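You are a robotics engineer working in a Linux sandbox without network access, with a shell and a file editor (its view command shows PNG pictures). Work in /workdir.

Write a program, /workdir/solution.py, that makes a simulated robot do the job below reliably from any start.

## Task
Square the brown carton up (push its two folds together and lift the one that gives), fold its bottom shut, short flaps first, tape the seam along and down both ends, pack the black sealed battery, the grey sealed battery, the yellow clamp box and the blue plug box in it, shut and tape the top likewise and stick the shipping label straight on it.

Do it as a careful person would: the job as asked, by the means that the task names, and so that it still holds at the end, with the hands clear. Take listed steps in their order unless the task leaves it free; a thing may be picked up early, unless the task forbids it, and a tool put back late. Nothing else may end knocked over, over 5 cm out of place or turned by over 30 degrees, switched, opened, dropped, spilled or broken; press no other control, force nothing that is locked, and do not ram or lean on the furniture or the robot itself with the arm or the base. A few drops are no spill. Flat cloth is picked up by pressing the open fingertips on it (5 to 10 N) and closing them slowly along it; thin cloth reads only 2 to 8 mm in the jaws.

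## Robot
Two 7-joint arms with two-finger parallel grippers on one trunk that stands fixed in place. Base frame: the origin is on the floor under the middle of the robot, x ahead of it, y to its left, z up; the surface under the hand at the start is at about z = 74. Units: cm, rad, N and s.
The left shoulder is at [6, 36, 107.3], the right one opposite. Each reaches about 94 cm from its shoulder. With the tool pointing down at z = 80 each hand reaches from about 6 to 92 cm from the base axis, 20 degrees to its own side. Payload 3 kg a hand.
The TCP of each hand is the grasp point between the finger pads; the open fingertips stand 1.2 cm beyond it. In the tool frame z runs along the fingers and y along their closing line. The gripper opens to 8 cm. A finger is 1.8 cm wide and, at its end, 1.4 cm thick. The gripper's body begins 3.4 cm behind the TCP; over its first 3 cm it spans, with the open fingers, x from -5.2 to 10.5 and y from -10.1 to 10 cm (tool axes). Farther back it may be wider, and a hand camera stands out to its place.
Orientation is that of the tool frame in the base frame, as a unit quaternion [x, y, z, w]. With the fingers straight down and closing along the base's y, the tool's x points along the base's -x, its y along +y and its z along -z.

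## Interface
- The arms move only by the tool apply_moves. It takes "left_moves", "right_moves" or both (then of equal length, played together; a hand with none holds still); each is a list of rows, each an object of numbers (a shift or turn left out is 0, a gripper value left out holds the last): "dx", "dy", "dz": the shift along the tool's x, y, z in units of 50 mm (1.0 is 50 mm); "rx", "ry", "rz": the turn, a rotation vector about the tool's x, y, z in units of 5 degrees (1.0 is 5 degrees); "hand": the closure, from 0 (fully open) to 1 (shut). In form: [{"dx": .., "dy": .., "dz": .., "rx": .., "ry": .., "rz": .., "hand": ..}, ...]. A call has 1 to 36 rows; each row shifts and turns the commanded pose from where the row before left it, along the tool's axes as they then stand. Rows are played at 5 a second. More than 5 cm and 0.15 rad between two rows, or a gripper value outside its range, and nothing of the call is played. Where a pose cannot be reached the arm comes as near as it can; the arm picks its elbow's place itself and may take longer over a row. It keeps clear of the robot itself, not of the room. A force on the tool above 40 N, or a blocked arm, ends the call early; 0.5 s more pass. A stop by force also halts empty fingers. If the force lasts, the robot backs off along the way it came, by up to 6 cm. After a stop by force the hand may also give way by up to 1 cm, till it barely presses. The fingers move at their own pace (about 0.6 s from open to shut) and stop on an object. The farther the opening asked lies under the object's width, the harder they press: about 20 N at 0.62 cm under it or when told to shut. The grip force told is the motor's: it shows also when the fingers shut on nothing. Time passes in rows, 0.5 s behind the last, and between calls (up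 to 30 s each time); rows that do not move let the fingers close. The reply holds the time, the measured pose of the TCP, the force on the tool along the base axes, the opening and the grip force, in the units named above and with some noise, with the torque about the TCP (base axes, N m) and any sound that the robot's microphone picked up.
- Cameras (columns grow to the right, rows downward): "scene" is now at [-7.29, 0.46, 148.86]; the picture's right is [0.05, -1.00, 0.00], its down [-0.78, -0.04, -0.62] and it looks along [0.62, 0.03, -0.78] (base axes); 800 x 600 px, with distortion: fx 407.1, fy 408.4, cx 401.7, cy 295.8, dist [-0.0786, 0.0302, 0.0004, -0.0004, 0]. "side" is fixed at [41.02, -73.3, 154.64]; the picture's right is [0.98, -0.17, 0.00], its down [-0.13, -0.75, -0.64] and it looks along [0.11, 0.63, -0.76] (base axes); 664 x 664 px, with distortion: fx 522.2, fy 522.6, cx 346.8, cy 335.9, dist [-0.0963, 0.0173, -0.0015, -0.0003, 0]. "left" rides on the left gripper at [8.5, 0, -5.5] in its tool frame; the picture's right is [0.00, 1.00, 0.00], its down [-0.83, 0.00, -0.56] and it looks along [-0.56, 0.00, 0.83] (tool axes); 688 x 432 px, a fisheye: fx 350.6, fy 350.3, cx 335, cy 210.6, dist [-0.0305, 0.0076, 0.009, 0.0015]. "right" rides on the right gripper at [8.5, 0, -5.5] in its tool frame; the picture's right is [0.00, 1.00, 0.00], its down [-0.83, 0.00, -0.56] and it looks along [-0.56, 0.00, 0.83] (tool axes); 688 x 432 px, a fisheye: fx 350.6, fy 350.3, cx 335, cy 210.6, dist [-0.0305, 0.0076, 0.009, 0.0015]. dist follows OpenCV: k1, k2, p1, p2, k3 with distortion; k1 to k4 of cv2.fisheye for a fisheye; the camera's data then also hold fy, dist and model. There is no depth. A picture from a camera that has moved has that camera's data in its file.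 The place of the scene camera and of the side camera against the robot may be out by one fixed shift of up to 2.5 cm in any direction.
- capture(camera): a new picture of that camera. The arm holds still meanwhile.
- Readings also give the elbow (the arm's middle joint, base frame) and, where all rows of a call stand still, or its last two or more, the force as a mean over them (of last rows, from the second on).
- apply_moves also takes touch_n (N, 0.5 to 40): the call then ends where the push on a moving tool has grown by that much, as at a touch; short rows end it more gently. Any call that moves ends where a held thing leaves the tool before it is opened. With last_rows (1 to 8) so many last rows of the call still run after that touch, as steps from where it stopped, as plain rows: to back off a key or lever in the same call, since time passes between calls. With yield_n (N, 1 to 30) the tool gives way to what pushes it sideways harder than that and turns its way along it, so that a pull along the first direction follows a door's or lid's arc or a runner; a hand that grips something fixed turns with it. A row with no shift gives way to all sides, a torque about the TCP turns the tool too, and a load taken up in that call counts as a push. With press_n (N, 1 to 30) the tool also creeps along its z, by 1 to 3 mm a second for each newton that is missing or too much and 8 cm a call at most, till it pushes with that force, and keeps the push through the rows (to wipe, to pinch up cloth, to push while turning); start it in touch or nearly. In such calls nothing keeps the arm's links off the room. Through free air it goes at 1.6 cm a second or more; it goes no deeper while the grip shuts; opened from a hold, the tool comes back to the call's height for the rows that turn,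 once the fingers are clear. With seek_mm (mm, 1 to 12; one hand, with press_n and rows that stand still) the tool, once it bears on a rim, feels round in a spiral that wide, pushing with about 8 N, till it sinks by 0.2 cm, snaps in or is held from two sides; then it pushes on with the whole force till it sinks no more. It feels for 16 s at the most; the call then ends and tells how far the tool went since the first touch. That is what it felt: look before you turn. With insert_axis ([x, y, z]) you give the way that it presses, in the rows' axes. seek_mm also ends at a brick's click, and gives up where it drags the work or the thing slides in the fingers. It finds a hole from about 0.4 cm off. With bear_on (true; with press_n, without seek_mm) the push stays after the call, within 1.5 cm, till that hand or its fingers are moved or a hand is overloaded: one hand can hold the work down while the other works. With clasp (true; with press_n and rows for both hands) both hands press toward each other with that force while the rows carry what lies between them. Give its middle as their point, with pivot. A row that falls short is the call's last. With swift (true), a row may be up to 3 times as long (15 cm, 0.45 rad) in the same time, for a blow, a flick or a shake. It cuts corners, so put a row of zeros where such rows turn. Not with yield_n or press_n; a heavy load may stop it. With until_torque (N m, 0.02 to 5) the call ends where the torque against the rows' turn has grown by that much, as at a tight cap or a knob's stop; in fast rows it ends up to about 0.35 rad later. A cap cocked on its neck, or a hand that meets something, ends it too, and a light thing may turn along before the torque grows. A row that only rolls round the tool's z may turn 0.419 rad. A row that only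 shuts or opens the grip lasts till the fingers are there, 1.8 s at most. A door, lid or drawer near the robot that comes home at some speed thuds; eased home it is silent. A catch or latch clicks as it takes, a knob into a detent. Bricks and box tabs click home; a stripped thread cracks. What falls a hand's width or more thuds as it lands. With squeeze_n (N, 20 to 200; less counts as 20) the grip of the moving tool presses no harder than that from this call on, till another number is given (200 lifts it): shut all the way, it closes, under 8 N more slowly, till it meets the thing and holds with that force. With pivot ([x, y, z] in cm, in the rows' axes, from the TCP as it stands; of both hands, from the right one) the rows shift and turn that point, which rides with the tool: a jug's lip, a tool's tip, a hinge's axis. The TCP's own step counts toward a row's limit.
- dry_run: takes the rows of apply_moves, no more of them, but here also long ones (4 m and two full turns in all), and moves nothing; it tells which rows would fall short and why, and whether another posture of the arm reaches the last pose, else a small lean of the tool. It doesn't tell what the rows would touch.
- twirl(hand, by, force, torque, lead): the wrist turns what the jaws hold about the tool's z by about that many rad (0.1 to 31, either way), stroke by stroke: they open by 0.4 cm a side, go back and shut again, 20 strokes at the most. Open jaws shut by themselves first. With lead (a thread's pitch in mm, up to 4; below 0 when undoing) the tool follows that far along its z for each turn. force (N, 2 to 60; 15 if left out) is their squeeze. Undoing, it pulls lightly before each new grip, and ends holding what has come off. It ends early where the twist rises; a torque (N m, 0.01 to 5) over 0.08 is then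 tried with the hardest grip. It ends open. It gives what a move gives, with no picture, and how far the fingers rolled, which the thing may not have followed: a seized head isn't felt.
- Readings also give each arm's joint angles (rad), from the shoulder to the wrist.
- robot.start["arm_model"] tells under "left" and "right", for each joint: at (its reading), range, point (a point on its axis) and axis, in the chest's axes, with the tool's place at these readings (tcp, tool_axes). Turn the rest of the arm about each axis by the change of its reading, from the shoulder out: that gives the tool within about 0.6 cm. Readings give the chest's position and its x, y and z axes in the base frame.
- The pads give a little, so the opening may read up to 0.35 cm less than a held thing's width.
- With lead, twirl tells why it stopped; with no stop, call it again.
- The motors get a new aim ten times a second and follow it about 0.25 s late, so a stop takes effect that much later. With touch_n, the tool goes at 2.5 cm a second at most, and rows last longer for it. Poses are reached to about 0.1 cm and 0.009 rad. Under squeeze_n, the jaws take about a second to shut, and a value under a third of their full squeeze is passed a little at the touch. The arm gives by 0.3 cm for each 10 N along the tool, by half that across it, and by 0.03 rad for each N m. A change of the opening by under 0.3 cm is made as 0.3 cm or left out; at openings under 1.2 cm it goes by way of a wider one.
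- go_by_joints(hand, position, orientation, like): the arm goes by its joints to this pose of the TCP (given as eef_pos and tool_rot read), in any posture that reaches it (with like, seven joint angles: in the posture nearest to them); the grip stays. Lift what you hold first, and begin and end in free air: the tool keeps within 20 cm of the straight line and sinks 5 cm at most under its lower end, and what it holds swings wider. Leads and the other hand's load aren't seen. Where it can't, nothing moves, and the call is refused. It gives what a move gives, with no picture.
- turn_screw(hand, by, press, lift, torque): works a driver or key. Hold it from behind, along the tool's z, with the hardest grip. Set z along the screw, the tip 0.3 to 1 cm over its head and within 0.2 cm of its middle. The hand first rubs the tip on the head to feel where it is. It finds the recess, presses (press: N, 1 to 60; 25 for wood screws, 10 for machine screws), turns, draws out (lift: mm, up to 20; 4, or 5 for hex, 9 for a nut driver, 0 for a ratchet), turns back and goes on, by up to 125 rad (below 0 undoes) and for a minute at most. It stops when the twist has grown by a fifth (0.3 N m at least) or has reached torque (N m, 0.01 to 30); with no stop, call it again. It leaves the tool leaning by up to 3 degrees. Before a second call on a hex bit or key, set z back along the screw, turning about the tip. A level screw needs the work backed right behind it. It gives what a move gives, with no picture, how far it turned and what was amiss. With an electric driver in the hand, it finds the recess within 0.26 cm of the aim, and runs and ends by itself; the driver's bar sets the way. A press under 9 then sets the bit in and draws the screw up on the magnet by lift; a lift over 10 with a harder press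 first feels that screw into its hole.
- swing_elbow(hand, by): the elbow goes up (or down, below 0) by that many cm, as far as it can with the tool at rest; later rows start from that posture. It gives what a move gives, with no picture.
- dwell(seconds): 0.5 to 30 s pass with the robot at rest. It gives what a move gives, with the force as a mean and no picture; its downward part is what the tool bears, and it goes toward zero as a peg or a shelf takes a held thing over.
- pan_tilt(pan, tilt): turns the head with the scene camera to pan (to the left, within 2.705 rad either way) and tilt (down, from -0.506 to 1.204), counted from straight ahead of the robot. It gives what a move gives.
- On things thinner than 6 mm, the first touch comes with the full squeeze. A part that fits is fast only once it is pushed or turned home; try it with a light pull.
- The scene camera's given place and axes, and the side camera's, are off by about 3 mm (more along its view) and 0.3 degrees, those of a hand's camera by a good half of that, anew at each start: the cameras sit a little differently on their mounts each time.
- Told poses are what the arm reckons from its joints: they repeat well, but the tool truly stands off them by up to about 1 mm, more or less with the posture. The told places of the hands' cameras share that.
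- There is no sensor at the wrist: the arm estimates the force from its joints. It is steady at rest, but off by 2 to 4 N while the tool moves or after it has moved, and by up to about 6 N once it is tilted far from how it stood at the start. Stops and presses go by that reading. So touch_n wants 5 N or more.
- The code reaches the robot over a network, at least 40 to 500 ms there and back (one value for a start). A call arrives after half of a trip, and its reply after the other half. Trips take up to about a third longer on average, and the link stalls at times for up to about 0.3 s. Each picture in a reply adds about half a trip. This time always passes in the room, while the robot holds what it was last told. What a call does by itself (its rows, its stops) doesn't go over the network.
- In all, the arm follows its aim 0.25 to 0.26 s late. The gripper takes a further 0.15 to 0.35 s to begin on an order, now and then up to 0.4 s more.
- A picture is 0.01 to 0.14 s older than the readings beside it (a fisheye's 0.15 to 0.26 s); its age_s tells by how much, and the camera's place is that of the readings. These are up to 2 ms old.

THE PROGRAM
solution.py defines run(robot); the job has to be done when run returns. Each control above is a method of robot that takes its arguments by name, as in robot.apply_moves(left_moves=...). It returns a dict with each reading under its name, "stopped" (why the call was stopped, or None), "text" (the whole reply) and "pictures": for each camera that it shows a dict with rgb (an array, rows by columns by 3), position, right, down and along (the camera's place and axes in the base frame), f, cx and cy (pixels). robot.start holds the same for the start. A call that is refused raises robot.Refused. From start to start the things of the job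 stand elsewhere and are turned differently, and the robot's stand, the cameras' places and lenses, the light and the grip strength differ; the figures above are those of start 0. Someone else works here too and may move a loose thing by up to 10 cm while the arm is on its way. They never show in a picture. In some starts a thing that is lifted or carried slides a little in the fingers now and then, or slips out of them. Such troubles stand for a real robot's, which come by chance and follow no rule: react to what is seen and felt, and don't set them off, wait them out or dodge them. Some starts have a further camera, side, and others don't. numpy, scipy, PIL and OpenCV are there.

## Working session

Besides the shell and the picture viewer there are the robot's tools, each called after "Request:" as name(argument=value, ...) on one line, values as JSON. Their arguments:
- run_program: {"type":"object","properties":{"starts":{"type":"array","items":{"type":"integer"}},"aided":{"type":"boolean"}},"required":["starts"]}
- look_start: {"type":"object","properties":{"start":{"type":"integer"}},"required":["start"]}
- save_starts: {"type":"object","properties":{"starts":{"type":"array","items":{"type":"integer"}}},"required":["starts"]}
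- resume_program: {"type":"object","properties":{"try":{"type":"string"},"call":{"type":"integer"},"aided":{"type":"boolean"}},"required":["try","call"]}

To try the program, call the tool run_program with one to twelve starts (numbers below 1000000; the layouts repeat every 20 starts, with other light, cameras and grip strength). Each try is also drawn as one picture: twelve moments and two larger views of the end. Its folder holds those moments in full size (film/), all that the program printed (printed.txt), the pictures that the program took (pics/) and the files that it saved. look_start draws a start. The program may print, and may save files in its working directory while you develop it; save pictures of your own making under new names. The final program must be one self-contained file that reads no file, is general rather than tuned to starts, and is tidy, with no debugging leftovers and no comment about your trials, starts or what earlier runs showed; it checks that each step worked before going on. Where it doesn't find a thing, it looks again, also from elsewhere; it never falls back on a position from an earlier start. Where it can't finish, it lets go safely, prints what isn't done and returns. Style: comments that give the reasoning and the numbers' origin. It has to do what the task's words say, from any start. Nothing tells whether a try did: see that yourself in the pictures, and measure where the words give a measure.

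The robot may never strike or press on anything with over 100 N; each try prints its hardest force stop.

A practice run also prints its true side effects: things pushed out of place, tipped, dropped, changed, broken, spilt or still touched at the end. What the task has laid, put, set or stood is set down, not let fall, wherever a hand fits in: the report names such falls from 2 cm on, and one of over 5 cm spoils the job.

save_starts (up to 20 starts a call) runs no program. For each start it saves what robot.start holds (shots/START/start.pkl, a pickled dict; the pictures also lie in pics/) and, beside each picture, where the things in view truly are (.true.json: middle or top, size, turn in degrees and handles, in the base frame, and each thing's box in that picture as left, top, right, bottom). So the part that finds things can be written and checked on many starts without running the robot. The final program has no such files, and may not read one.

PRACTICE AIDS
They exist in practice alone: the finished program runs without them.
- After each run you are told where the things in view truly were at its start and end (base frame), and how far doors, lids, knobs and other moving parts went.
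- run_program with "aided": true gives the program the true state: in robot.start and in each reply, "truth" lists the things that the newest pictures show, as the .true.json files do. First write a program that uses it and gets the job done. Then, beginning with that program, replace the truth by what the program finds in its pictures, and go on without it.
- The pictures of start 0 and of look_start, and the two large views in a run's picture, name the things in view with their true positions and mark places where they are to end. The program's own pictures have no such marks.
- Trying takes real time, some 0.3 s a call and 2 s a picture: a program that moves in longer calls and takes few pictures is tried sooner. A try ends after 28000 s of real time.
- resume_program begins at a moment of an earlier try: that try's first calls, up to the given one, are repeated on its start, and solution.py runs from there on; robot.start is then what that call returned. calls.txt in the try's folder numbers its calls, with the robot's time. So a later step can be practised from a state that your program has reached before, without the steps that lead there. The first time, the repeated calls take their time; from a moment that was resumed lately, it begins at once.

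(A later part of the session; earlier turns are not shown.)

Request:
run_program(starts=[161,163,164,166,167,169,171,172,174,176,177,179], aided=true)

```text
start 161: the program ran to its end; ended at 944 s after 440 calls; force stops 0; side effects: none; picture: runs/129_start161/film.png
truly, at the start (base frame, cm): brown carton middle [43.1, 8.4, 74.2], turned -83.0 degrees; black sealed battery middle [45.0, 26.8, 76.9], turned -179.0 degrees; brown carton inside top [38.7, 7.8, 82.8], turned -83.0 degrees; grey sealed battery middle [37.6, 39.5, 76.9], turned 81.0 degrees; yellow clamp box middle [63.9, 15.5, 76.0], turned 167.0 degrees; blue plug box middle [64.9, 40.4, 76.2], turned 139.0 degrees; shipping label middle [63.0, -34.0, 81.5], turned -91.0 degrees; brown carton back wall middle [45.1, -8.5, 75.2], turned to 178.0 degrees (shut 90.0, open 0.0); brown carton back bottom flap middle [35.8, -9.6, 75.2], turned to 0.0 degrees (shut 90.0, open 0.0); brown carton right wall middle [45.6, -12.0, 74.5], turned to 2.0 degrees (shut 90.0, open 0.0); brown carton right bottom flap middle [36.6, -13.1, 74.5], turned to -0.0 degrees (shut 90.0, open 0.0); brown carton back top flap middle [54.5, -7.4, 75.2], turned to 0.0 degrees (shut 90.0, open 0.0); brown carton right top flap middle [54.5, -10.9, 74.5], turned to -0.0 degrees (shut 90.0, open 0.0); brown carton front bottom flap middle [33.8, 7.2, 74.2], turned to 0.0 degrees (shut 90.0, open 0.0); brown carton left wall middle [42.7, 11.8, 74.9], turned to 2.0 degrees (shut 90.0, open 0.0); brown carton left bottom flap middle [33.7, 10.8, 74.9], turned to 0.0 degrees (shut 90.0, open 0.0)
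truly, at the end (base frame, cm): brown carton middle [51.5, 15.7, 79.2], turned 0.0 degrees; black sealed battery middle [46.2, 4.1, 77.6], turned 90.0 degrees; brown carton inside top [51.5, 7.0, 74.8], turned 0.0 degrees; grey sealed battery middle [52.8, 4.2, 77.2], turned 89.0 degrees; yellow clamp box middle [60.8, 3.8, 76.7], turned 90.0 degrees; blue plug box middle [41.8, 4.3, 77.0], turned 90.0 degrees; shipping label middle [52.1, 2.9, 84.5], turned -90.0 degrees; red tape gun middle [39.6, -35.0, 76.9], turned 33.0 degrees; label feeder middle [65.6, -34.0, 77.7], turned -91.0 degrees; brown carton front top flap middle [51.5, 11.4, 84.3], turned to 90.2 degrees (shut 90.0, open 0.0); brown carton left top flap middle [43.7, 7.0, 83.9], turned to 89.9 degrees (shut 90.0, open 0.0)
truly, parts that move: brown carton back wall turns from 90 (shut) to 0 (open) degrees: 178 at the start, 45 to 178 on the way, 90.3 at the end; brown carton back bottom flap turns from 90 (shut) to 0 (open) degrees: 0 at the start, -63.4 to 90.3 on the way, 90 at the end; brown carton right wall turns from 90 (shut) to 0 (open) degrees: 2 at the start, 2 to 135 on the way, 89.7 at the end; brown carton right bottom flap turns from 90 (shut) to 0 (open) degrees: -0 at the start, -0 to 115.3 on the way, 89.7 at the end; brown carton back top flap turns from 90 (shut) to 0 (open) degrees: 0 at the start, -71.2 to 90.3 on the way, 90.1 at the end; brown carton right top flap turns from 90 (shut) to 0 (open) degrees: -0 at the start, -0 to 114.3 on the way, 89.9 at the end; brown carton front bottom flap turns from 90 (shut) to 0 (open) degrees: 0 at the start, 0 to 90.3 on the way, 90 at the end; brown carton left wall turns from 90 (shut) to 0 (open) degrees: 2 at the start, 2 to 135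 on the way, 89.7 at the end

start 163: the program ran to its end; ended at 973 s after 446 calls; force stops 0; side effects: none; picture: runs/129_start163/film.png
truly, at the start (base frame, cm): brown carton middle [39.1, 5.9, 74.2], turned -95.0 degrees; black sealed battery middle [68.8, 19.3, 76.9], turned -55.0 degrees; brown carton inside top [34.7, 6.2, 82.8], turned -95.0 degrees; grey sealed battery middle [32.9, 28.0, 76.9], turned -74.0 degrees; yellow clamp box middle [42.6, 33.9, 76.0], turned -144.0 degrees; blue plug box middle [55.4, 25.1, 76.2], turned -166.0 degrees; shipping label middle [61.1, -36.6, 81.5], turned -86.0 degrees; brown carton back top flap middle [47.0, -11.9, 75.2], turned to 0.0 degrees (shut 90.0, open 0.0); brown carton front top flap middle [48.5, 5.0, 74.2], turned to 0.0 degrees (shut 90.0, open 0.0); brown carton back wall middle [37.7, -11.1, 75.2], turned to 178.0 degrees (shut 90.0, open 0.0); brown carton left top flap middle [48.4, 8.6, 74.9], turned to 0.0 degrees (shut 90.0, open 0.0); brown carton left wall middle [39.5, 9.4, 74.9], turned to 2.0 degrees (shut 90.0, open 0.0); brown carton back bottom flap middle [28.3, -10.3, 75.2], turned to 0.0 degrees (shut 90.0, open 0.0); brown carton front bottom flap middle [29.8, 6.7, 74.2], turned to 0.0 degrees (shut 90.0, open 0.0); brown carton left bottom flap middle [30.5, 10.1, 74.9], turned to 0.0 degrees (shut 90.0, open 0.0); carton leaflet middle [85.9, -13.5, 87.3], turned -93.0 degrees
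truly, at the end (base frame, cm): brown carton middle [51.2, 15.6, 79.2], turned 0.0 degrees; black sealed battery middle [46.3, 4.3, 77.6], turned -88.0 degrees; brown carton inside top [51.2, 6.9, 74.8], turned 0.0 degrees; grey sealed battery middle [52.7, 4.2, 77.2], turned -91.0 degrees; yellow clamp box middle [60.7, 3.8, 76.7], turned 90.0 degrees; blue plug box middle [41.9, 4.3, 77.0], turned 92.0 degrees; shipping label middle [52.3, 2.8, 84.5], turned -90.0 degrees; red tape gun middle [42.4, -40.7, 76.9], turned 34.0 degrees; label feeder middle [63.7, -36.4, 77.7], turned -86.0 degrees; brown carton front top flap middle [51.2, 11.3, 84.3], turned to 90.2 degrees (shut 90.0, open 0.0); brown carton left top flap middle [43.6, 7.1, 83.9], turned to 89.9 degrees (shut 90.0, open 0.0)
truly, parts that move: brown carton back top flap turns from 90 (shut) to 0 (open) degrees: 0 at the start, -71.2 to 90.3 on the way, 90 at the end; brown carton front top flap turns from 90 (shut) to 0 (open) degrees: 0 at the start, -3 to 90.3 on the way, 90.2 at the end; brown carton back wall turns from 90 (shut) to 0 (open) degrees: 178 at the start, 45.2 to 178 on the way, 91.9 at the end; brown carton left top flap turns from 90 (shut) to 0 (open) degrees: 0 at the start, 0 to 113.6 on the way, 89.9 at the end; brown carton left wall turns from 90 (shut) to 0 (open) degrees: 2 at the start, 2 to 134.8 on the way, 88.1 at the end; brown carton back bottom flap turns from 90 (shut) to 0 (open) degrees: 0 at the start, -63.4 to 90.3 on the way, 90 at the end; brown carton front bottom flap turns from 90 (shut) to 0 (open) degrees: 0 at the start, -0.9 to 90.3 on the way, 90 at the end; brown carton left bottom flap turns from 90 (shut) to 0 (open) degrees: 0 at the start, 0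 to 114.5 on the way, 89.7 at the end

start 164: the program ran to its end; ended at 1108 s after 429 calls; force stops 0; side effects: none; picture: runs/129_start164/film.png
truly, at the start (base frame, cm): brown carton middle [53.6, 3.1, 74.2], turned -123.0 degrees; black sealed battery middle [34.7, 24.1, 76.9], turned 66.0 degrees; brown carton inside top [49.9, 5.5, 82.8], turned -123.0 degrees; grey sealed battery middle [55.6, 27.8, 76.9], turned 121.0 degrees; yellow clamp box middle [40.6, 38.6, 76.0], turned 85.0 degrees; blue plug box middle [68.1, 30.8, 76.2], turned 101.0 degrees; shipping label middle [65.6, -29.2, 81.5], turned -90.0 degrees; brown carton back wall middle [44.5, -11.2, 75.2], turned to 178.0 degrees (shut 90.0, open 0.0); brown carton back bottom flap middle [36.6, -6.2, 75.2], turned to 0.0 degrees (shut 90.0, open 0.0); brown carton back top flap middle [52.4, -16.3, 75.2], turned to 0.0 degrees (shut 90.0, open 0.0); brown carton right wall middle [42.6, -14.2, 74.5], turned to 2.0 degrees (shut 90.0, open 0.0); brown carton left wall middle [55.5, 6.0, 74.9], turned to 2.0 degrees (shut 90.0, open 0.0); brown carton front bottom flap middle [45.7, 8.1, 74.2], turned to 0.0 degrees (shut 90.0, open 0.0); brown carton front top flap middle [61.5, -2.0, 74.2], turned to 0.0 degrees (shut 90.0, open 0.0); brown carton right bottom flap middle [35.0, -9.3, 74.5], turned to -0.0 degrees (shut 90.0, open 0.0); brown carton right top flap middle [50.1, -19.0, 74.5], turned to -0.0 degrees (shut 90.0, open 0.0)
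truly, at the end (base frame, cm): brown carton middle [51.6, 15.6, 79.2], turned 0.0 degrees; black sealed battery middle [46.5, 4.1, 77.6], turned 90.0 degrees; brown carton inside top [51.6, 6.9, 74.8], turned 0.0 degrees; grey sealed battery middle [53.2, 4.0, 77.2], turned 89.0 degrees; yellow clamp box middle [61.0, 3.8, 76.7], turned 90.0 degrees; blue plug box middle [42.1, 4.0, 77.0], turned 90.0 degrees; shipping label middle [52.2, 2.5, 84.5], turned -90.0 degrees; red tape gun middle [44.3, -41.3, 76.9], turned 32.0 degrees; brown carton front top flap middle [51.6, 11.3, 84.3], turned to 90.2 degrees (shut 90.0, open 0.0); brown carton left top flap middle [43.9, 7.0, 83.9], turned to 89.9 degrees (shut 90.0, open 0.0); label feeder middle [68.2, -29.2, 77.7], turned -90.0 degrees
truly, parts that move: brown carton back wall turns from 90 (shut) to 0 (open) degrees: 178 at the start, 45.3 to 178 on the way, 91.2 at the end; brown carton back bottom flap turns from 90 (shut) to 0 (open) degrees: 0 at the start, -63.5 to 90.3 on the way, 90 at the end; brown carton back top flap turns from 90 (shut) to 0 (open) degrees: 0 at the start, -71.2 to 90.3 on the way, 90.1 at the end; brown carton right wall turns from 90 (shut) to 0 (open) degrees: 2 at the start, 2 to 134.7 on the way, 88.8 at the end; brown carton left wall turns from 90 (shut) to 0 (open) degrees: 2 at the start, 2 to 134.7 on the way, 88.8 at the end; brown carton front bottom flap turns from 90 (shut) to 0 (open) degrees: 0 at the start, -0.3 to 90.3 on the way, 90 at the end; brown carton front top flap turns from 90 (shut) to 0 (open) degrees: 0 at the start, -3.1 to 90.3 on the way, 90.2 at the end; brown carton right bottom flap turns from 90 (shut) to 0 (open) degrees: -0 at the start,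 -0 to 115 on the way, 89.7 at the end

start 166: the program ran to its end; ended at 1062 s after 460 calls; force stops 0; side effects: none; picture: runs/129_start166/film.png
truly, at the start (base frame, cm): black sealed battery middle [41.8, 24.7, 76.9], turned -150.0 degrees; brown carton inside top [62.5, 0.5, 82.8], turned -169.0 degrees; grey sealed battery middle [49.1, 36.1, 76.9], turned 26.0 degrees; yellow clamp box middle [71.0, 17.2, 76.0], turned -66.0 degrees; blue plug box middle [64.8, 41.3, 76.2], turned 56.0 degrees; shipping label middle [70.5, -35.0, 81.5], turned -90.0 degrees; brown carton back top flap middle [48.4, -16.3, 75.2], turned to 0.0 degrees (shut 90.0, open 0.0); brown carton back wall middle [46.6, -7.1, 75.2], turned to 178.0 degrees (shut 90.0, open 0.0); brown carton right top flap middle [44.8, -16.5, 74.5], turned to -0.0 degrees (shut 90.0, open 0.0); brown carton right wall middle [43.2, -7.7, 74.5], turned to 2.0 degrees (shut 90.0, open 0.0); brown carton back bottom flap middle [44.9, 2.2, 75.2], turned to 0.0 degrees (shut 90.0, open 0.0); brown carton front top flap middle [65.1, -13.2, 74.2], turned to 0.0 degrees (shut 90.0, open 0.0); brown carton right bottom flap middle [41.5, 1.1, 74.5], turned to -0.0 degrees (shut 90.0, open 0.0); brown carton left top flap middle [68.4, -12.1, 74.9], turned to 0.0 degrees (shut 90.0, open 0.0); brown carton left wall middle [66.8, -3.3, 74.9], turned to 2.0 degrees (shut 90.0, open 0.0); brown carton front bottom flap middle [61.6, 5.3, 74.2], turned to 0.0 degrees (shut 90.0, open 0.0)
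truly, at the end (base frame, cm): brown carton middle [51.5, 15.5, 79.2], turned 0.0 degrees; black sealed battery middle [46.7, 4.0, 77.6], turned 92.0 degrees; brown carton inside top [51.5, 6.8, 74.8], turned 0.0 degrees; grey sealed battery middle [53.0, 4.1, 77.2], turned -90.0 degrees; yellow clamp box middle [61.1, 3.5, 76.7], turned -90.0 degrees; blue plug box middle [42.2, 3.9, 77.0], turned 92.0 degrees; shipping label middle [52.3, 2.5, 84.5], turned -89.0 degrees; red tape gun middle [49.7, -40.7, 76.9], turned 34.0 degrees; brown carton front top flap middle [51.5, 11.1, 84.3], turned to 90.2 degrees (shut 90.0, open 0.0); brown carton left top flap middle [43.9, 6.9, 83.9], turned to 89.9 degrees (shut 90.0, open 0.0)
truly, parts that move: brown carton back top flap turns from 90 (shut) to 0 (open) degrees: 0 at the start, -71.7 to 90.3 on the way, 90.1 at the end; brown carton back wall turns from 90 (shut) to 0 (open) degrees: 178 at the start, 45.5 to 178 on the way, 92.2 at the end; brown carton right top flap turns from 90 (shut) to 0 (open) degrees: -0 at the start, -0.1 to 114.3 on the way, 89.9 at the end; brown carton right wall turns from 90 (shut) to 0 (open) degrees: 2 at the start, 2 to 134.5 on the way, 87.8 at the end; brown carton back bottom flap turns from 90 (shut) to 0 (open) degrees: 0 at the start, -63.2 to 90.3 on the way, 90 at the end; brown carton front top flap turns from 90 (shut) to 0 (open) degrees: 0 at the start, -1.5 to 90.3 on the way, 90.2 at the end; brown carton right bottom flap turns from 90 (shut) to 0 (open) degrees: -0 at the start, -0 to 114.6 on the way, 89.7 at the end; brown carton left top flap turns from 90 (shut) to 0 (open) degrees: 0 at the start, 0 to 113.4 on the way, 89.9 at the end

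start 167: the program ran to its end; ended at 1086 s after 516 calls; force stops 0; side effects: none; picture: runs/129_start167/film.png
truly, at the start (base frame, cm): brown carton middle [36.7, 10.8, 74.2], turned -91.0 degrees; black sealed battery middle [37.2, 28.5, 76.9], turned 174.0 degrees; brown carton inside top [32.2, 10.8, 82.8], turned -91.0 degrees; grey sealed battery middle [62.3, 24.0, 76.9], turned 141.0 degrees; yellow clamp box middle [60.2, -8.7, 76.0], turned 127.0 degrees; blue plug box middle [49.2, 41.7, 76.2], turned -10.0 degrees; shipping label middle [61.0, -37.5, 81.5], turned -94.0 degrees; brown carton left top flap middle [45.7, 14.2, 74.9], turned to 0.0 degrees (shut 90.0, open 0.0); brown carton back wall middle [36.5, -6.2, 75.2], turned to 178.0 degrees (shut 90.0, open 0.0); brown carton back top flap middle [45.8, -6.3, 75.2], turned to 0.0 degrees (shut 90.0, open 0.0); brown carton left wall middle [36.8, 14.3, 74.9], turned to 2.0 degrees (shut 90.0, open 0.0); brown carton right wall middle [36.4, -9.7, 74.5], turned to 2.0 degrees (shut 90.0, open 0.0); brown carton right top flap middle [45.4, -9.9, 74.5], turned to -0.0 degrees (shut 90.0, open 0.0); brown carton back bottom flap middle [27.1, -6.1, 75.2], turned to 0.0 degrees (shut 90.0, open 0.0); brown carton front top flap middle [46.1, 10.6, 74.2], turned to 0.0 degrees (shut 90.0, open 0.0); brown carton left bottom flap middle [27.8, 14.4, 74.9], turned to 0.0 degrees (shut 90.0, open 0.0)
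truly, at the end (base frame, cm): brown carton middle [51.5, 15.6, 79.2], turned -1.0 degrees; black sealed battery middle [46.5, 4.3, 77.6], turned 90.0 degrees; brown carton inside top [51.4, 6.9, 74.8], turned -1.0 degrees; grey sealed battery middle [53.0, 4.4, 77.2], turned 90.0 degrees; yellow clamp box middle [61.0, 4.2, 76.7], turned 89.0 degrees; blue plug box middle [42.1, 4.3, 77.0], turned -90.0 degrees; shipping label middle [52.0, 3.2, 84.5], turned -90.0 degrees; red tape gun middle [39.9, -46.1, 76.9], turned 32.0 degrees; label feeder middle [63.6, -37.7, 77.7], turned -94.0 degrees; brown carton front top flap middle [51.5, 11.3, 84.3], turned to 90.2 degrees (shut 90.0, open 0.0); brown carton left top flap middle [43.8, 7.1, 83.9], turned to 89.9 degrees (shut 90.0, open 0.0)
truly, parts that move: brown carton left top flap turns from 90 (shut) to 0 (open) degrees: 0 at the start, 0 to 113.1 on the way, 89.9 at the end; brown carton back wall turns from 90 (shut) to 0 (open) degrees: 178 at the start, 45.7 to 178 on the way, 91.6 at the end; brown carton back top flap turns from 90 (shut) to 0 (open) degrees: 0 at the start, -71.5 to 90.3 on the way, 90.1 at the end; brown carton left wall turns from 90 (shut) to 0 (open) degrees: 2 at the start, 2 to 134.3 on the way, 88.4 at the end; brown carton right wall turns from 90 (shut) to 0 (open) degrees: 2 at the start, 2 to 134.3 on the way, 88.4 at the end; brown carton right top flap turns from 90 (shut) to 0 (open) degrees: -0 at the start, -0 to 114.4 on the way, 89.9 at the end; brown carton back bottom flap turns from 90 (shut) to 0 (open) degrees: 0 at the start, -63.2 to 90.3 on the way, 90 at the end; brown carton front top flap turns from 90 (shut) to 0 (open) degrees: 0 at the start, -3.9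 to 90.3 on the way, 90.2 at the end

start 169: the program ran to its end; ended at 1081 s after 437 calls; force stops 0; side effects: none; picture: runs/129_start169/film.png
truly, at the start (base frame, cm): brown carton middle [44.5, 19.1, 74.2], turned -46.0 degrees; black sealed battery middle [51.8, 37.5, 76.9], turned 144.0 degrees; brown carton inside top [41.3, 16.0, 82.8], turned -46.0 degrees; grey sealed battery middle [60.7, 40.3, 76.9], turned -100.0 degrees; yellow clamp box middle [55.1, 53.7, 76.0], turned 160.0 degrees; blue plug box middle [36.1, 44.1, 76.2], turned -127.0 degrees; shipping label middle [62.4, -23.1, 81.5], turned -90.0 degrees; brown carton back bottom flap middle [49.6, 0.3, 75.2], turned to 0.0 degrees (shut 90.0, open 0.0); brown carton front bottom flap middle [37.8, 12.6, 74.2], turned to 0.0 degrees (shut 90.0, open 0.0); brown carton left bottom flap middle [35.6, 15.4, 74.9], turned to 0.0 degrees (shut 90.0, open 0.0); brown carton back wall middle [56.3, 6.8, 75.2], turned to 178.0 degrees (shut 90.0, open 0.0); brown carton left wall middle [42.1, 21.6, 74.9], turned to 2.0 degrees (shut 90.0, open 0.0); brown carton back top flap middle [63.1, 13.3, 75.2], turned to 0.0 degrees (shut 90.0, open 0.0); brown carton left top flap middle [48.6, 27.8, 74.9], turned to 0.0 degrees (shut 90.0, open 0.0); brown carton front top flap middle [51.3, 25.6, 74.2], turned to 0.0 degrees (shut 90.0, open 0.0)
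truly, at the end (base frame, cm): brown carton middle [51.9, 16.4, 79.2], turned 0.0 degrees; black sealed battery middle [46.9, 5.0, 77.6], turned 91.0 degrees; brown carton inside top [51.9, 7.8, 74.8], turned 0.0 degrees; grey sealed battery middle [53.6, 5.2, 77.2], turned -89.0 degrees; yellow clamp box middle [61.3, 4.8, 76.7], turned 90.0 degrees; blue plug box middle [42.5, 5.1, 77.0], turned -89.0 degrees; shipping label middle [52.9, 3.7, 84.5], turned -90.0 degrees; red tape gun middle [39.7, -34.2, 76.9], turned 32.0 degrees; brown carton front top flap middle [51.9, 12.1, 84.3], turned to 90.2 degrees (shut 90.0, open 0.0); brown carton left top flap middle [44.2, 7.9, 83.9], turned to 89.9 degrees (shut 90.0, open 0.0); label feeder middle [64.9, -23.1, 77.7], turned -90.0 degrees
truly, parts that move: brown carton back bottom flap turns from 90 (shut) to 0 (open) degrees: 0 at the start, -63.6 to 90.3 on the way, 90 at the end; brown carton front bottom flap turns from 90 (shut) to 0 (open) degrees: 0 at the start, -0.2 to 90.3 on the way, 90 at the end; brown carton left bottom flap turns from 90 (shut) to 0 (open) degrees: 0 at the start, 0 to 113.9 on the way, 89.7 at the end; brown carton back wall turns from 90 (shut) to 0 (open) degrees: 178 at the start, 45.4 to 178 on the way, 91.5 at the end; brown carton left wall turns from 90 (shut) to 0 (open) degrees: 2 at the start, 2 to 134.6 on the way, 88.5 at the end; brown carton back top flap turns from 90 (shut) to 0 (open) degrees: 0 at the start, -71.7 to 90.3 on the way, 90.1 at the end; brown carton left top flap turns from 90 (shut) to 0 (open) degrees: 0 at the start, 0 to 113.4 on the way, 89.9 at the end; brown carton front top flap turns from 90 (shut) to 0 (open) degrees: 0 at the start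, -2.6 to 90.3 on the way, 90.2 at the end

start 171: the program ran to its end; ended at 1120 s after 518 calls; force stops 0; side effects: none; picture: runs/129_start171/film.png
truly, at the start (base frame, cm): brown carton middle [43.7, 6.8, 74.2], turned -93.0 degrees; black sealed battery middle [67.1, 30.3, 76.9], turned 137.0 degrees; brown carton inside top [39.2, 7.0, 82.8], turned -93.0 degrees; grey sealed battery middle [50.6, 23.6, 76.9], turned -164.0 degrees; yellow clamp box middle [66.5, 14.9, 76.0], turned -17.0 degrees; blue plug box middle [42.3, 37.5, 76.2], turned 81.0 degrees; shipping label middle [62.0, -25.7, 81.5], turned -76.0 degrees; brown carton back top flap middle [52.3, -10.6, 75.2], turned to 0.0 degrees (shut 90.0, open 0.0); brown carton back wall middle [42.9, -10.2, 75.2], turned to 178.0 degrees (shut 90.0, open 0.0); label feeder middle [64.5, -25.1, 77.7], turned -76.0 degrees; brown carton front top flap middle [53.1, 6.4, 74.2], turned to 0.0 degrees (shut 90.0, open 0.0); brown carton left top flap middle [52.8, 9.9, 74.9], turned to 0.0 degrees (shut 90.0, open 0.0); brown carton back bottom flap middle [33.6, -9.8, 75.2], turned to 0.0 degrees (shut 90.0, open 0.0); carton leaflet middle [85.7, -4.7, 87.3], turned -89.0 degrees; brown carton left wall middle [43.9, 10.3, 74.9], turned to 2.0 degrees (shut 90.0, open 0.0); red tape gun middle [39.5, -35.6, 76.9], turned 35.0 degrees
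truly, at the end (base frame, cm): brown carton middle [51.8, 15.7, 79.2], turned 0.0 degrees; black sealed battery middle [46.8, 4.2, 77.6], turned 90.0 degrees; brown carton inside top [51.8, 7.0, 74.8], turned 0.0 degrees; grey sealed battery middle [53.5, 4.3, 77.2], turned 89.0 degrees; yellow clamp box middle [61.5, 4.0, 76.7], turned -89.0 degrees; blue plug box middle [42.4, 4.1, 77.0], turned 90.0 degrees; shipping label middle [52.5, 2.8, 84.5], turned -91.0 degrees; red tape gun middle [39.6, -35.8, 76.9], turned 34.0 degrees; brown carton front top flap middle [51.8, 11.3, 84.3], turned to 90.2 degrees (shut 90.0, open 0.0); label feeder middle [64.5, -25.1, 77.7], turned -76.0 degrees; brown carton left top flap middle [44.1, 7.1, 83.9], turned to 89.9 degrees (shut 90.0, open 0.0)
truly, parts that move: brown carton back top flap turns from 90 (shut) to 0 (open) degrees: 0 at the start, -71.7 to 90.3 on the way, 90.1 at the end; brown carton back wall turns from 90 (shut) to 0 (open) degrees: 178 at the start, 45.6 to 178 on the way, 91.4 at the end; brown carton front top flap turns from 90 (shut) to 0 (open) degrees: 0 at the start, -3.4 to 90.3 on the way, 90.2 at the end; brown carton left top flap turns from 90 (shut) to 0 (open) degrees: 0 at the start, 0 to 113.2 on the way, 89.9 at the end; brown carton back bottom flap turns from 90 (shut) to 0 (open) degrees: 0 at the start, -63.8 to 90.3 on the way, 90 at the end; brown carton left wall turns from 90 (shut) to 0 (open) degrees: 2 at the start, 2 to 134.4 on the way, 88.6 at the end; brown carton left bottom flap turns from 90 (shut) to 0 (open) degrees: 0 at the start, 0 to 115 on the way, 89.7 at the end; brown carton front bottom flap turns from 90 (shut) to 0 (open) degrees: 0 at the start,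 -1.8 to 90.3 on the way, 90 at the end

start 172: the program ran to its end; ended at 1060 s after 435 calls; force stops 0; side effects: none; picture: runs/129_start172/film.png
truly, at the start (base frame, cm): brown carton middle [35.6, -3.0, 74.2], turned -73.0 degrees; black sealed battery middle [39.5, 16.8, 76.9], turned -160.0 degrees; brown carton inside top [31.3, -4.3, 82.8], turned -73.0 degrees; grey sealed battery middle [39.0, 27.5, 76.9], turned -99.0 degrees; yellow clamp box middle [52.6, 24.3, 76.0], turned 46.0 degrees; blue plug box middle [58.2, 36.1, 76.2], turned -6.0 degrees; shipping label middle [62.7, -37.7, 81.5], turned -93.0 degrees; brown carton back top flap middle [49.5, -16.6, 75.2], turned to 0.0 degrees (shut 90.0, open 0.0); brown carton back wall middle [40.5, -19.3, 75.2], turned to 178.0 degrees (shut 90.0, open 0.0); brown carton front top flap middle [44.6, -0.3, 74.2], turned to 0.0 degrees (shut 90.0, open 0.0); carton leaflet middle [78.8, -4.7, 87.3], turned -85.0 degrees; brown carton left top flap middle [43.2, 3.0, 74.9], turned to 0.0 degrees (shut 90.0, open 0.0); brown carton left wall middle [34.6, 0.3, 74.9], turned to 2.0 degrees (shut 90.0, open 0.0); brown carton back bottom flap middle [31.5, -22.0, 75.2], turned to 0.0 degrees (shut 90.0, open 0.0); label feeder middle [65.3, -37.8, 77.7], turned -93.0 degrees; brown carton front bottom flap middle [26.6, -5.7, 74.2], turned to 0.0 degrees (shut 90.0, open 0.0)
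truly, at the end (base frame, cm): brown carton middle [47.7, 15.4, 79.2], turned -1.0 degrees; black sealed battery middle [42.2, 4.2, 77.6], turned 89.0 degrees; brown carton inside top [47.5, 6.7, 74.8], turned -1.0 degrees; grey sealed battery middle [48.7, 4.1, 77.2], turned -91.0 degrees; yellow clamp box middle [56.8, 3.7, 76.7], turned 88.0 degrees; blue plug box middle [37.8, 4.3, 77.0], turned -91.0 degrees; shipping label middle [48.4, 2.7, 84.5], turned -91.0 degrees; red tape gun middle [40.1, -44.5, 76.9], turned 36.0 degrees; label feeder middle [65.3, -37.8, 77.7], turned -93.0 degrees; brown carton front top flap middle [47.6, 11.1, 84.3], turned to 90.2 degrees (shut 90.0, open 0.0); brown carton left top flap middle [39.7, 6.9, 83.9], turned to 89.9 degrees (shut 90.0, open 0.0)
truly, parts that move: brown carton back top flap turns from 90 (shut) to 0 (open) degrees: 0 at the start, -71.7 to 90.3 on the way, 90 at the end; brown carton back wall turns from 90 (shut) to 0 (open) degrees: 178 at the start, 45.8 to 178 on the way, 90.3 at the end; brown carton front top flap turns from 90 (shut) to 0 (open) degrees: 0 at the start, -2.8 to 90.3 on the way, 90.2 at the end; brown carton left top flap turns from 90 (shut) to 0 (open) degrees: 0 at the start, 0 to 113.7 on the way, 89.9 at the end; brown carton left wall turns from 90 (shut) to 0 (open) degrees: 2 at the start, 2 to 134.2 on the way, 89.7 at the end; brown carton back bottom flap turns from 90 (shut) to 0 (open) degrees: 0 at the start, -63.2 to 90.3 on the way, 90 at the end; brown carton front bottom flap turns from 90 (shut) to 0 (open) degrees: 0 at the start, -0.4 to 90.3 on the way, 90 at the end; brown carton left bottom flap turns from 90 (shut) to 0 (open) degrees: 0 at the start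, 0 to 114.9 on the way, 89.7 at the end

start 174: the program ran to its end; ended at 1025 s after 474 calls; force stops 2, the hardest at 44 N; side effects: none; picture: runs/129_start174/film.png
truly, at the start (base frame, cm): brown carton middle [42.2, 1.2, 74.2], turned 13.0 degrees; black sealed battery middle [33.6, 20.4, 76.9], turned 173.0 degrees; brown carton inside top [43.2, -3.1, 82.8], turned 13.0 degrees; grey sealed battery middle [47.4, 30.7, 76.9], turned 138.0 degrees; yellow clamp box middle [47.8, 43.0, 76.0], turned 80.0 degrees; blue plug box middle [69.7, 34.4, 76.2], turned -115.0 degrees; shipping label middle [62.6, -27.6, 81.5], turned -91.0 degrees; label feeder middle [65.2, -27.7, 77.7], turned -91.0 degrees; brown carton back bottom flap middle [60.8, -4.1, 75.2], turned to 0.0 degrees (shut 90.0, open 0.0); brown carton right bottom flap middle [64.2, -2.9, 74.5], turned to -0.0 degrees (shut 90.0, open 0.0); brown carton back top flap middle [56.6, 14.2, 75.2], turned to 0.0 degrees (shut 90.0, open 0.0); brown carton front top flap middle [40.1, 10.4, 74.2], turned to 0.0 degrees (shut 90.0, open 0.0); brown carton back wall middle [58.7, 5.0, 75.2], turned to 178.0 degrees (shut 90.0, open 0.0); carton leaflet middle [84.9, 2.3, 87.3], turned -93.0 degrees; brown carton left top flap middle [36.7, 9.2, 74.9], turned to 0.0 degrees (shut 90.0, open 0.0); brown carton front bottom flap middle [44.3, -7.9, 74.2], turned to 0.0 degrees (shut 90.0, open 0.0)
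truly, at the end (base frame, cm): brown carton middle [51.3, 15.4, 79.2], turned -1.0 degrees; black sealed battery middle [46.3, 4.1, 77.6], turned 90.0 degrees; brown carton inside top [51.1, 6.7, 74.8], turned -1.0 degrees; grey sealed battery middle [52.8, 3.9, 77.2], turned 89.0 degrees; yellow clamp box middle [60.9, 3.6, 76.7], turned 90.0 degrees; blue plug box middle [41.9, 4.0, 77.0], turned -90.0 degrees; shipping label middle [51.7, 2.5, 84.5], turned -91.0 degrees; red tape gun middle [41.6, -37.8, 76.9], turned 43.0 degrees; brown carton front top flap middle [51.2, 11.1, 84.3], turned to 90.2 degrees (shut 90.0, open 0.0); label feeder middle [65.2, -27.7, 77.7], turned -92.0 degrees; brown carton left top flap middle [43.6, 7.0, 83.9], turned to 89.9 degrees (shut 90.0, open 0.0)
truly, parts that move: brown carton back bottom flap turns from 90 (shut) to 0 (open) degrees: 0 at the start, -63.4 to 90.3 on the way, 90 at the end; brown carton right bottom flap turns from 90 (shut) to 0 (open) degrees: -0 at the start, -0.1 to 115.1 on the way, 89.7 at the end; brown carton back top flap turns from 90 (shut) to 0 (open) degrees: 0 at the start, -71.3 to 90.3 on the way, 90.1 at the end; brown carton front top flap turns from 90 (shut) to 0 (open) degrees: 0 at the start, -4.3 to 90.3 on the way, 90.2 at the end; brown carton back wall turns from 90 (shut) to 0 (open) degrees: 178 at the start, 45.6 to 178 on the way, 92.2 at the end; brown carton left top flap turns from 90 (shut) to 0 (open) degrees: 0 at the start, 0 to 113 on the way, 89.9 at the end; brown carton front bottom flap turns from 90 (shut) to 0 (open) degrees: 0 at the start, -0.2 to 90.3 on the way, 90 at the end; brown carton left bottom flap turns from 90 (shut) to 0 (open) degrees: 0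 at the start, 0 to 114.9 on the way, 89.7 at the end

start 176: the program ran to its end; ended at 1114 s after 429 calls; force stops 0; side effects: none; picture: runs/129_start176/film.png
truly, at the start (base frame, cm): brown carton middle [51.6, 8.9, 74.2], turned -57.0 degrees; black sealed battery middle [45.4, 43.0, 76.9], turned -89.0 degrees; brown carton inside top [47.8, 6.5, 82.8], turned -57.0 degrees; grey sealed battery middle [73.4, 20.7, 76.9], turned 62.0 degrees; yellow clamp box middle [75.2, 6.4, 76.0], turned -44.0 degrees; blue plug box middle [69.4, 36.3, 76.2], turned -73.0 degrees; shipping label middle [71.3, -21.8, 81.5], turned -90.0 degrees; label feeder middle [73.9, -21.8, 77.7], turned -90.0 degrees; brown carton back wall middle [60.8, -5.4, 75.2], turned to 178.0 degrees (shut 90.0, open 0.0); brown carton back top flap middle [68.7, -0.3, 75.2], turned to 0.0 degrees (shut 90.0, open 0.0); brown carton left top flap middle [57.2, 16.7, 74.9], turned to 0.0 degrees (shut 90.0, open 0.0); brown carton back bottom flap middle [52.9, -10.5, 75.2], turned to 0.0 degrees (shut 90.0, open 0.0); brown carton front top flap middle [59.5, 14.0, 74.2], turned to 0.0 degrees (shut 90.0, open 0.0); brown carton left wall middle [49.7, 11.9, 74.9], turned to 2.0 degrees (shut 90.0, open 0.0); carton leaflet middle [94.6, 7.1, 87.3], turned -94.0 degrees; red tape gun middle [49.5, -35.6, 76.9], turned 35.0 degrees
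truly, at the end (base frame, cm): brown carton middle [51.6, 15.7, 79.2], turned 0.0 degrees; black sealed battery middle [46.6, 4.5, 77.6], turned -88.0 degrees; brown carton inside top [51.6, 7.0, 74.8], turned 0.0 degrees; grey sealed battery middle [53.0, 4.2, 77.2], turned 89.0 degrees; yellow clamp box middle [60.9, 4.0, 76.7], turned -90.0 degrees; blue plug box middle [42.2, 4.2, 77.0], turned -88.0 degrees; shipping label middle [52.1, 2.8, 84.5], turned -90.0 degrees; red tape gun middle [49.0, -36.0, 76.9], turned 34.0 degrees; brown carton front top flap middle [51.6, 11.3, 84.3], turned to 90.2 degrees (shut 90.0, open 0.0); brown carton left top flap middle [44.0, 7.2, 83.9], turned to 89.9 degrees (shut 90.0, open 0.0)
truly, parts that move: brown carton back wall turns from 90 (shut) to 0 (open) degrees: 178 at the start, 45.6 to 178 on the way, 92.2 at the end; brown carton back top flap turns from 90 (shut) to 0 (open) degrees: 0 at the start, -71.5 to 90.3 on the way, 90 at the end; brown carton left top flap turns from 90 (shut) to 0 (open) degrees: 0 at the start, -0.1 to 113.7 on the way, 89.9 at the end; brown carton back bottom flap turns from 90 (shut) to 0 (open) degrees: 0 at the start, -63.5 to 90.3 on the way, 90 at the end; brown carton front top flap turns from 90 (shut) to 0 (open) degrees: 0 at the start, -2 to 90.3 on the way, 90.2 at the end; brown carton left wall turns from 90 (shut) to 0 (open) degrees: 2 at the start, 2 to 134.4 on the way, 87.8 at the end; brown carton left bottom flap turns from 90 (shut) to 0 (open) degrees: 0 at the start, 0 to 114 on the way, 89.7 at the end; brown carton front bottom flap turns from 90 (shut) to 0 (open) degrees: 0 at the start, -0.2 to 90.3 on the way, 90 at the end

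start 177: the program ran to its end; ended at 1035 s after 435 calls; force stops 0; side effects: none; picture: runs/129_start177/film.png
truly, at the start (base frame, cm): brown carton middle [58.0, 8.5, 74.2], turned -90.0 degrees; black sealed battery middle [62.9, 36.3, 76.9], turned -64.0 degrees; brown carton inside top [53.5, 8.5, 82.8], turned -90.0 degrees; grey sealed battery middle [57.7, 46.6, 76.9], turned 5.0 degrees; yellow clamp box middle [77.5, 18.4, 76.0], turned 23.0 degrees; blue plug box middle [76.4, 39.7, 76.2], turned -89.0 degrees; shipping label middle [75.5, -30.0, 81.5], turned -90.0 degrees; brown carton left bottom flap middle [49.0, 12.0, 74.9], turned to 0.0 degrees (shut 90.0, open 0.0); brown carton back top flap middle [67.4, -8.5, 75.2], turned to 0.0 degrees (shut 90.0, open 0.0); brown carton back wall middle [58.0, -8.5, 75.2], turned to 178.0 degrees (shut 90.0, open 0.0); brown carton right top flap middle [67.0, -12.0, 74.5], turned to -0.0 degrees (shut 90.0, open 0.0); brown carton right wall middle [58.0, -12.0, 74.5], turned to 2.0 degrees (shut 90.0, open 0.0); brown carton left wall middle [58.0, 12.0, 74.9], turned to 2.0 degrees (shut 90.0, open 0.0); brown carton front bottom flap middle [48.6, 8.5, 74.2], turned to 0.0 degrees (shut 90.0, open 0.0); brown carton back bottom flap middle [48.6, -8.5, 75.2], turned to 0.0 degrees (shut 90.0, open 0.0); brown carton right bottom flap middle [49.0, -12.0, 74.5], turned to -0.0 degrees (shut 90.0, open 0.0)
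truly, at the end (base frame, cm): brown carton middle [51.5, 15.6, 79.2], turned 1.0 degrees; black sealed battery middle [46.8, 4.4, 77.6], turned -88.0 degrees; brown carton inside top [51.6, 7.0, 74.8], turned 1.0 degrees; grey sealed battery middle [53.3, 4.2, 77.2], turned -90.0 degrees; yellow clamp box middle [61.3, 3.9, 76.7], turned -90.0 degrees; blue plug box middle [42.4, 4.3, 77.0], turned -88.0 degrees; shipping label middle [52.3, 2.6, 84.5], turned -90.0 degrees; red tape gun middle [54.4, -35.4, 76.9], turned 34.0 degrees; brown carton front top flap middle [51.6, 11.3, 84.3], turned to 90.2 degrees (shut 90.0, open 0.0); brown carton left top flap middle [44.1, 7.0, 83.9], turned to 89.9 degrees (shut 90.0, open 0.0)
truly, parts that move: brown carton left bottom flap turns from 90 (shut) to 0 (open) degrees: 0 at the start, 0 to 114.4 on the way, 89.7 at the end; brown carton back top flap turns from 90 (shut) to 0 (open) degrees: 0 at the start, -71.3 to 90.3 on the way, 90 at the end; brown carton back wall turns from 90 (shut) to 0 (open) degrees: 178 at the start, 45.3 to 178 on the way, 92.2 at the end; brown carton right top flap turns from 90 (shut) to 0 (open) degrees: -0 at the start, -0 to 114.1 on the way, 89.9 at the end; brown carton right wall turns from 90 (shut) to 0 (open) degrees: 2 at the start, 2 to 134.7 on the way, 87.8 at the end; brown carton left wall turns from 90 (shut) to 0 (open) degrees: 2 at the start, 2 to 134.7 on the way, 87.8 at the end; brown carton front bottom flap turns from 90 (shut) to 0 (open) degrees: 0 at the start, -0.2 to 90.3 on the way, 90 at the end; brown carton back bottom flap turns from 90 (shut) to 0 (open) degrees: 0 at the start, -63.5 to 90.3 on the way, 90 at the end

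start 179: the program ran to its end; ended at 1005 s after 472 calls; force stops 0; side effects: none; picture: runs/129_start179/film.png
truly, at the start (base frame, cm): brown carton middle [38.3, 12.3, 74.2], turned -77.0 degrees; black sealed battery middle [52.1, 34.6, 76.9], turned 65.0 degrees; brown carton inside top [33.9, 11.2, 82.8], turned -77.0 degrees; grey sealed battery middle [34.8, 32.5, 76.9], turned 175.0 degrees; yellow clamp box middle [68.0, 11.7, 76.0], turned -94.0 degrees; blue plug box middle [67.2, 30.7, 76.2], turned 131.0 degrees; shipping label middle [67.2, -30.6, 81.5], turned -94.0 degrees; brown carton back wall middle [42.2, -4.3, 75.2], turned to 178.0 degrees (shut 90.0, open 0.0); brown carton right wall middle [43.0, -7.7, 74.5], turned to 2.0 degrees (shut 90.0, open 0.0); brown carton back bottom flap middle [33.1, -6.4, 75.2], turned to 0.0 degrees (shut 90.0, open 0.0); brown carton right bottom flap middle [34.3, -9.8, 74.5], turned to -0.0 degrees (shut 90.0, open 0.0); brown carton back top flap middle [51.4, -2.1, 75.2], turned to 0.0 degrees (shut 90.0, open 0.0); brown carton left top flap middle [46.2, 17.8, 74.9], turned to 0.0 degrees (shut 90.0, open 0.0); brown carton right top flap middle [51.8, -5.6, 74.5], turned to -0.0 degrees (shut 90.0, open 0.0); brown carton left wall middle [37.5, 15.7, 74.9], turned to 2.0 degrees (shut 90.0, open 0.0); brown carton front top flap middle [47.4, 14.4, 74.2], turned to 0.0 degrees (shut 90.0, open 0.0)
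truly, at the end (base frame, cm): brown carton middle [52.2, 15.5, 79.2], turned 0.0 degrees; brown carton inside top [52.2, 6.9, 74.8], turned 0.0 degrees; grey sealed battery middle [53.4, 4.2, 77.2], turned 90.0 degrees; yellow clamp box middle [61.4, 4.0, 76.7], turned -90.0 degrees; blue plug box middle [42.5, 4.1, 77.0], turned 91.0 degrees; shipping label middle [52.7, 2.7, 84.5], turned -90.0 degrees; red tape gun middle [45.6, -33.7, 76.9], turned 30.0 degrees; brown carton front top flap middle [52.2, 11.2, 84.3], turned to 90.2 degrees (shut 90.0, open 0.0); brown carton left top flap middle [44.4, 6.8, 83.9], turned to 89.9 degrees (shut 90.0, open 0.0); label feeder middle [69.7, -30.7, 77.7], turned -94.0 degrees
truly, parts that move: brown carton back wall turns from 90 (shut) to 0 (open) degrees: 178 at the start, 45.9 to 178 on the way, 90.4 at the end; brown carton right wall turns from 90 (shut) to 0 (open) degrees: 2 at the start, 2 to 134.1 on the way, 89.6 at the end; brown carton back bottom flap turns from 90 (shut) to 0 (open) degrees: 0 at the start, -63.4 to 90.3 on the way, 90 at the end; brown carton right bottom flap turns from 90 (shut) to 0 (open) degrees: -0 at the start, -0 to 115.7 on the way, 89.7 at the end; brown carton back top flap turns from 90 (shut) to 0 (open) degrees: 0 at the start, -70.9 to 90.3 on the way, 90.1 at the end; brown carton left top flap turns from 90 (shut) to 0 (open) degrees: 0 at the start, 0 to 113.7 on the way, 89.9 at the end; brown carton right top flap turns from 90 (shut) to 0 (open) degrees: -0 at the start, -0 to 114.1 on the way, 89.9 at the end; brown carton left wall turns from 90 (shut) to 0 (open) degrees: 2 at the start, 2 to 134.1 on the way, 89.6 at the end
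```

```bash
cd /workdir && ./ls_ 129 190; for d in runs/129*; do grep -h "black sealed battery', '\|put_in (" $d/log.txt | tail -4 | cut -c18-90 | tr '\n' ' ' | sed 's/sealed battery//g; s/ clamp box//; s/ plug box//; s/put_in//g' | cut -c1-220; echo; done | tail -2
```

```text
## 129_start161 0
 > still_there (False, 'yellow clamp box', (64.8, 22.0, -5.4 deg), (8.5, 5.0, 4.0), '[65.0, 21.9, 76.0] 175.0 t0')
# label -0.330448280517021 0.9230769230769231
## 129_start163 0
 70.0 pick:326 L[55.0,25.0,86.0] F[0,-1,2] g3.4 !! row 4 (left hand): the held thing left the tool
# label -0.04495193812465886 1.0
## 129_start164 0
# label 0.06209623793128543 0.8571428571428571
## 129_start166 0
 847.7 start_tape:1000 R[47.9,-43.8,84.6] F[-2,-0,-2] g0.0 !! row 10 (right hand): the held thing left the tool
TROUBLE Trouble('stopped in row 10 (right hand): the held thing left the tool; the commanded pose is now the measured one') ['run_tape:1036', 'start_tape:1000', 'go:1337', 'go:-590']
# label -0.056844856070671135 0.8476190476190476
## 129_start167 0
 > still_there (False, 'blue plug box', (43.8, 45.2, 170.5 deg), (8.0, 4.5, 4.5), '[43.8, 45.1, 76.2] -9.0 t0')
 437.4 return_gun:938 R[37.6,-27.1,90.3] F[-1,1,-2] g0.0 Gh[-6.4,-3.0,12.6]/26/t0 !! row 5 (right hand): the held thing left the tool
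TROUBLE Trouble('stopped in row 5 (right hand): the held thing left the tool; the commanded pose is now the measured one') ['once:1109', 'return_gun:938', 'go:1337', 'go:-590']
# label 0.1163433981793695 1.0
## 129_start169 0
 647.6 carry:340 L[62.3,24.8,100.9] F[1,-2,1] g2.4 thud !! row 12 (left hand): the held thing left the tool
 > find_item ('blue plug box', (64.2, 28.3, -89.8 deg), (8.0, 4.5, 4.5), '[64.2, 28.5, 76.2] -90.0 t0')
# label -0.1656341134649083 0.8846153846153846
## 129_start171 0
 46.4 carry:340 L[73.1,31.0,85.8] F[-0,0,1] g2.3 thud !! row 8 (left hand): the held thing left the tool
 > find_item ('black sealed battery', (73.2, 31.2, 96.0 deg), (9.7, 4.3, 5.2), '[72.5, 30.7, 76.9] 96.0 t0')
 406.0 run_tape:1047 F[-0,2,-5] g2.2/33N snap 
 > taped False
TROUBLE Trouble('the tape does not lie along the whole seam and down both ends') ['attempt:114', 'once:1113']
 > taped False
# label -0.4559309587686344 0.9428571428571428
## 129_start172 0
# label -0.9068204362519332 0.8365384615384616
## 129_start174 0
 60.6 carry:340 L[58.9,46.0,88.0] F[0,-2,-2] g0.0 !! row 8 (left hand): the held thing left the tool
 > find_item ('grey sealed battery', (56.2, 42.1, -13.9 deg), (9.7, 2.5, 5.2), '[56.4, 42.4, 76.9] 164.0 t0')
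 400.3 start_tape:1001 R[47.0,-30.2,90.2] F[-2,-2,0] g2.2/39N !! row 7 (right hand): the force on the tool passed its limit at 40 N 
TROUBLE Trouble('stopped in row 7 (right hand): the force on the tool passed its limit at 40 N 
 414.3 return_gun:940 R[41.1,-41.1,78.7] F[1,1,-0] g2.2/39N !! row 2 (right hand): the force on the tool passed its limit at 44 N 
# label -1.1556977147701395 0.8679245283018868
## 129_start176 0
 > find_item ('blue plug box', (59.4, 37.1, -70.6 deg), (8.0, 4.5, 4.5), '[59.7, 37.1, 76.2] -71.0 t0')
 > still_there (False, 'blue plug box', (59.4, 37.1, -70.6 deg), (8.0, 4.5, 4.5), '[59.7, 37.1, 76.2] -71.0 t0')
# label -0.48709778616714006 0.9333333333333333
## 129_start177 0
 > still_there (False, 'blue plug box', (82.3, 31.8, 111.5 deg), (8.0, 4.5, 4.5), '[81.3, 31.6, 76.2] -88.0 t0')
 > still_there (False_, 'blue plug box', (81.3, 31.5, 91.7 deg), (8.0, 4.5, 4.5), '[81.3, 31.6, 76.2] -88.0 t0')
# label 0.18551576362171773 0.8557692307692307
## 129_start179 0
 > still_there (False, 'black sealed battery', (56.9, 33.5, 63.9 deg), (9.7, 4.3, 5.2), '[57.0, 33.4, 76.9] 64.0 t0')
 366.7 start_tape:1000 R[43.6,-36.7,84.0] F[2,-1,-1] g0.0 !! row 10 (right hand): the held thing left the tool
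TROUBLE Trouble('stopped in row 10 (right hand): the held thing left the tool; the commanded pose is now the measured one') ['run_tape:1036', 'start_tape:1000', 'go:1337', 'go:-590']
# label -0.1400618116383509 0.8846153846153846
'blue', '[42.9, 4.3, 77.0] 90.0 t0')  (110, ['black ', 'grey ']) 'black ', '[46.8, 4.4, 77.6] 91.0 t0') 'grey ', '[53.2, 4.3, 77.3] 90.0 t0') 
```

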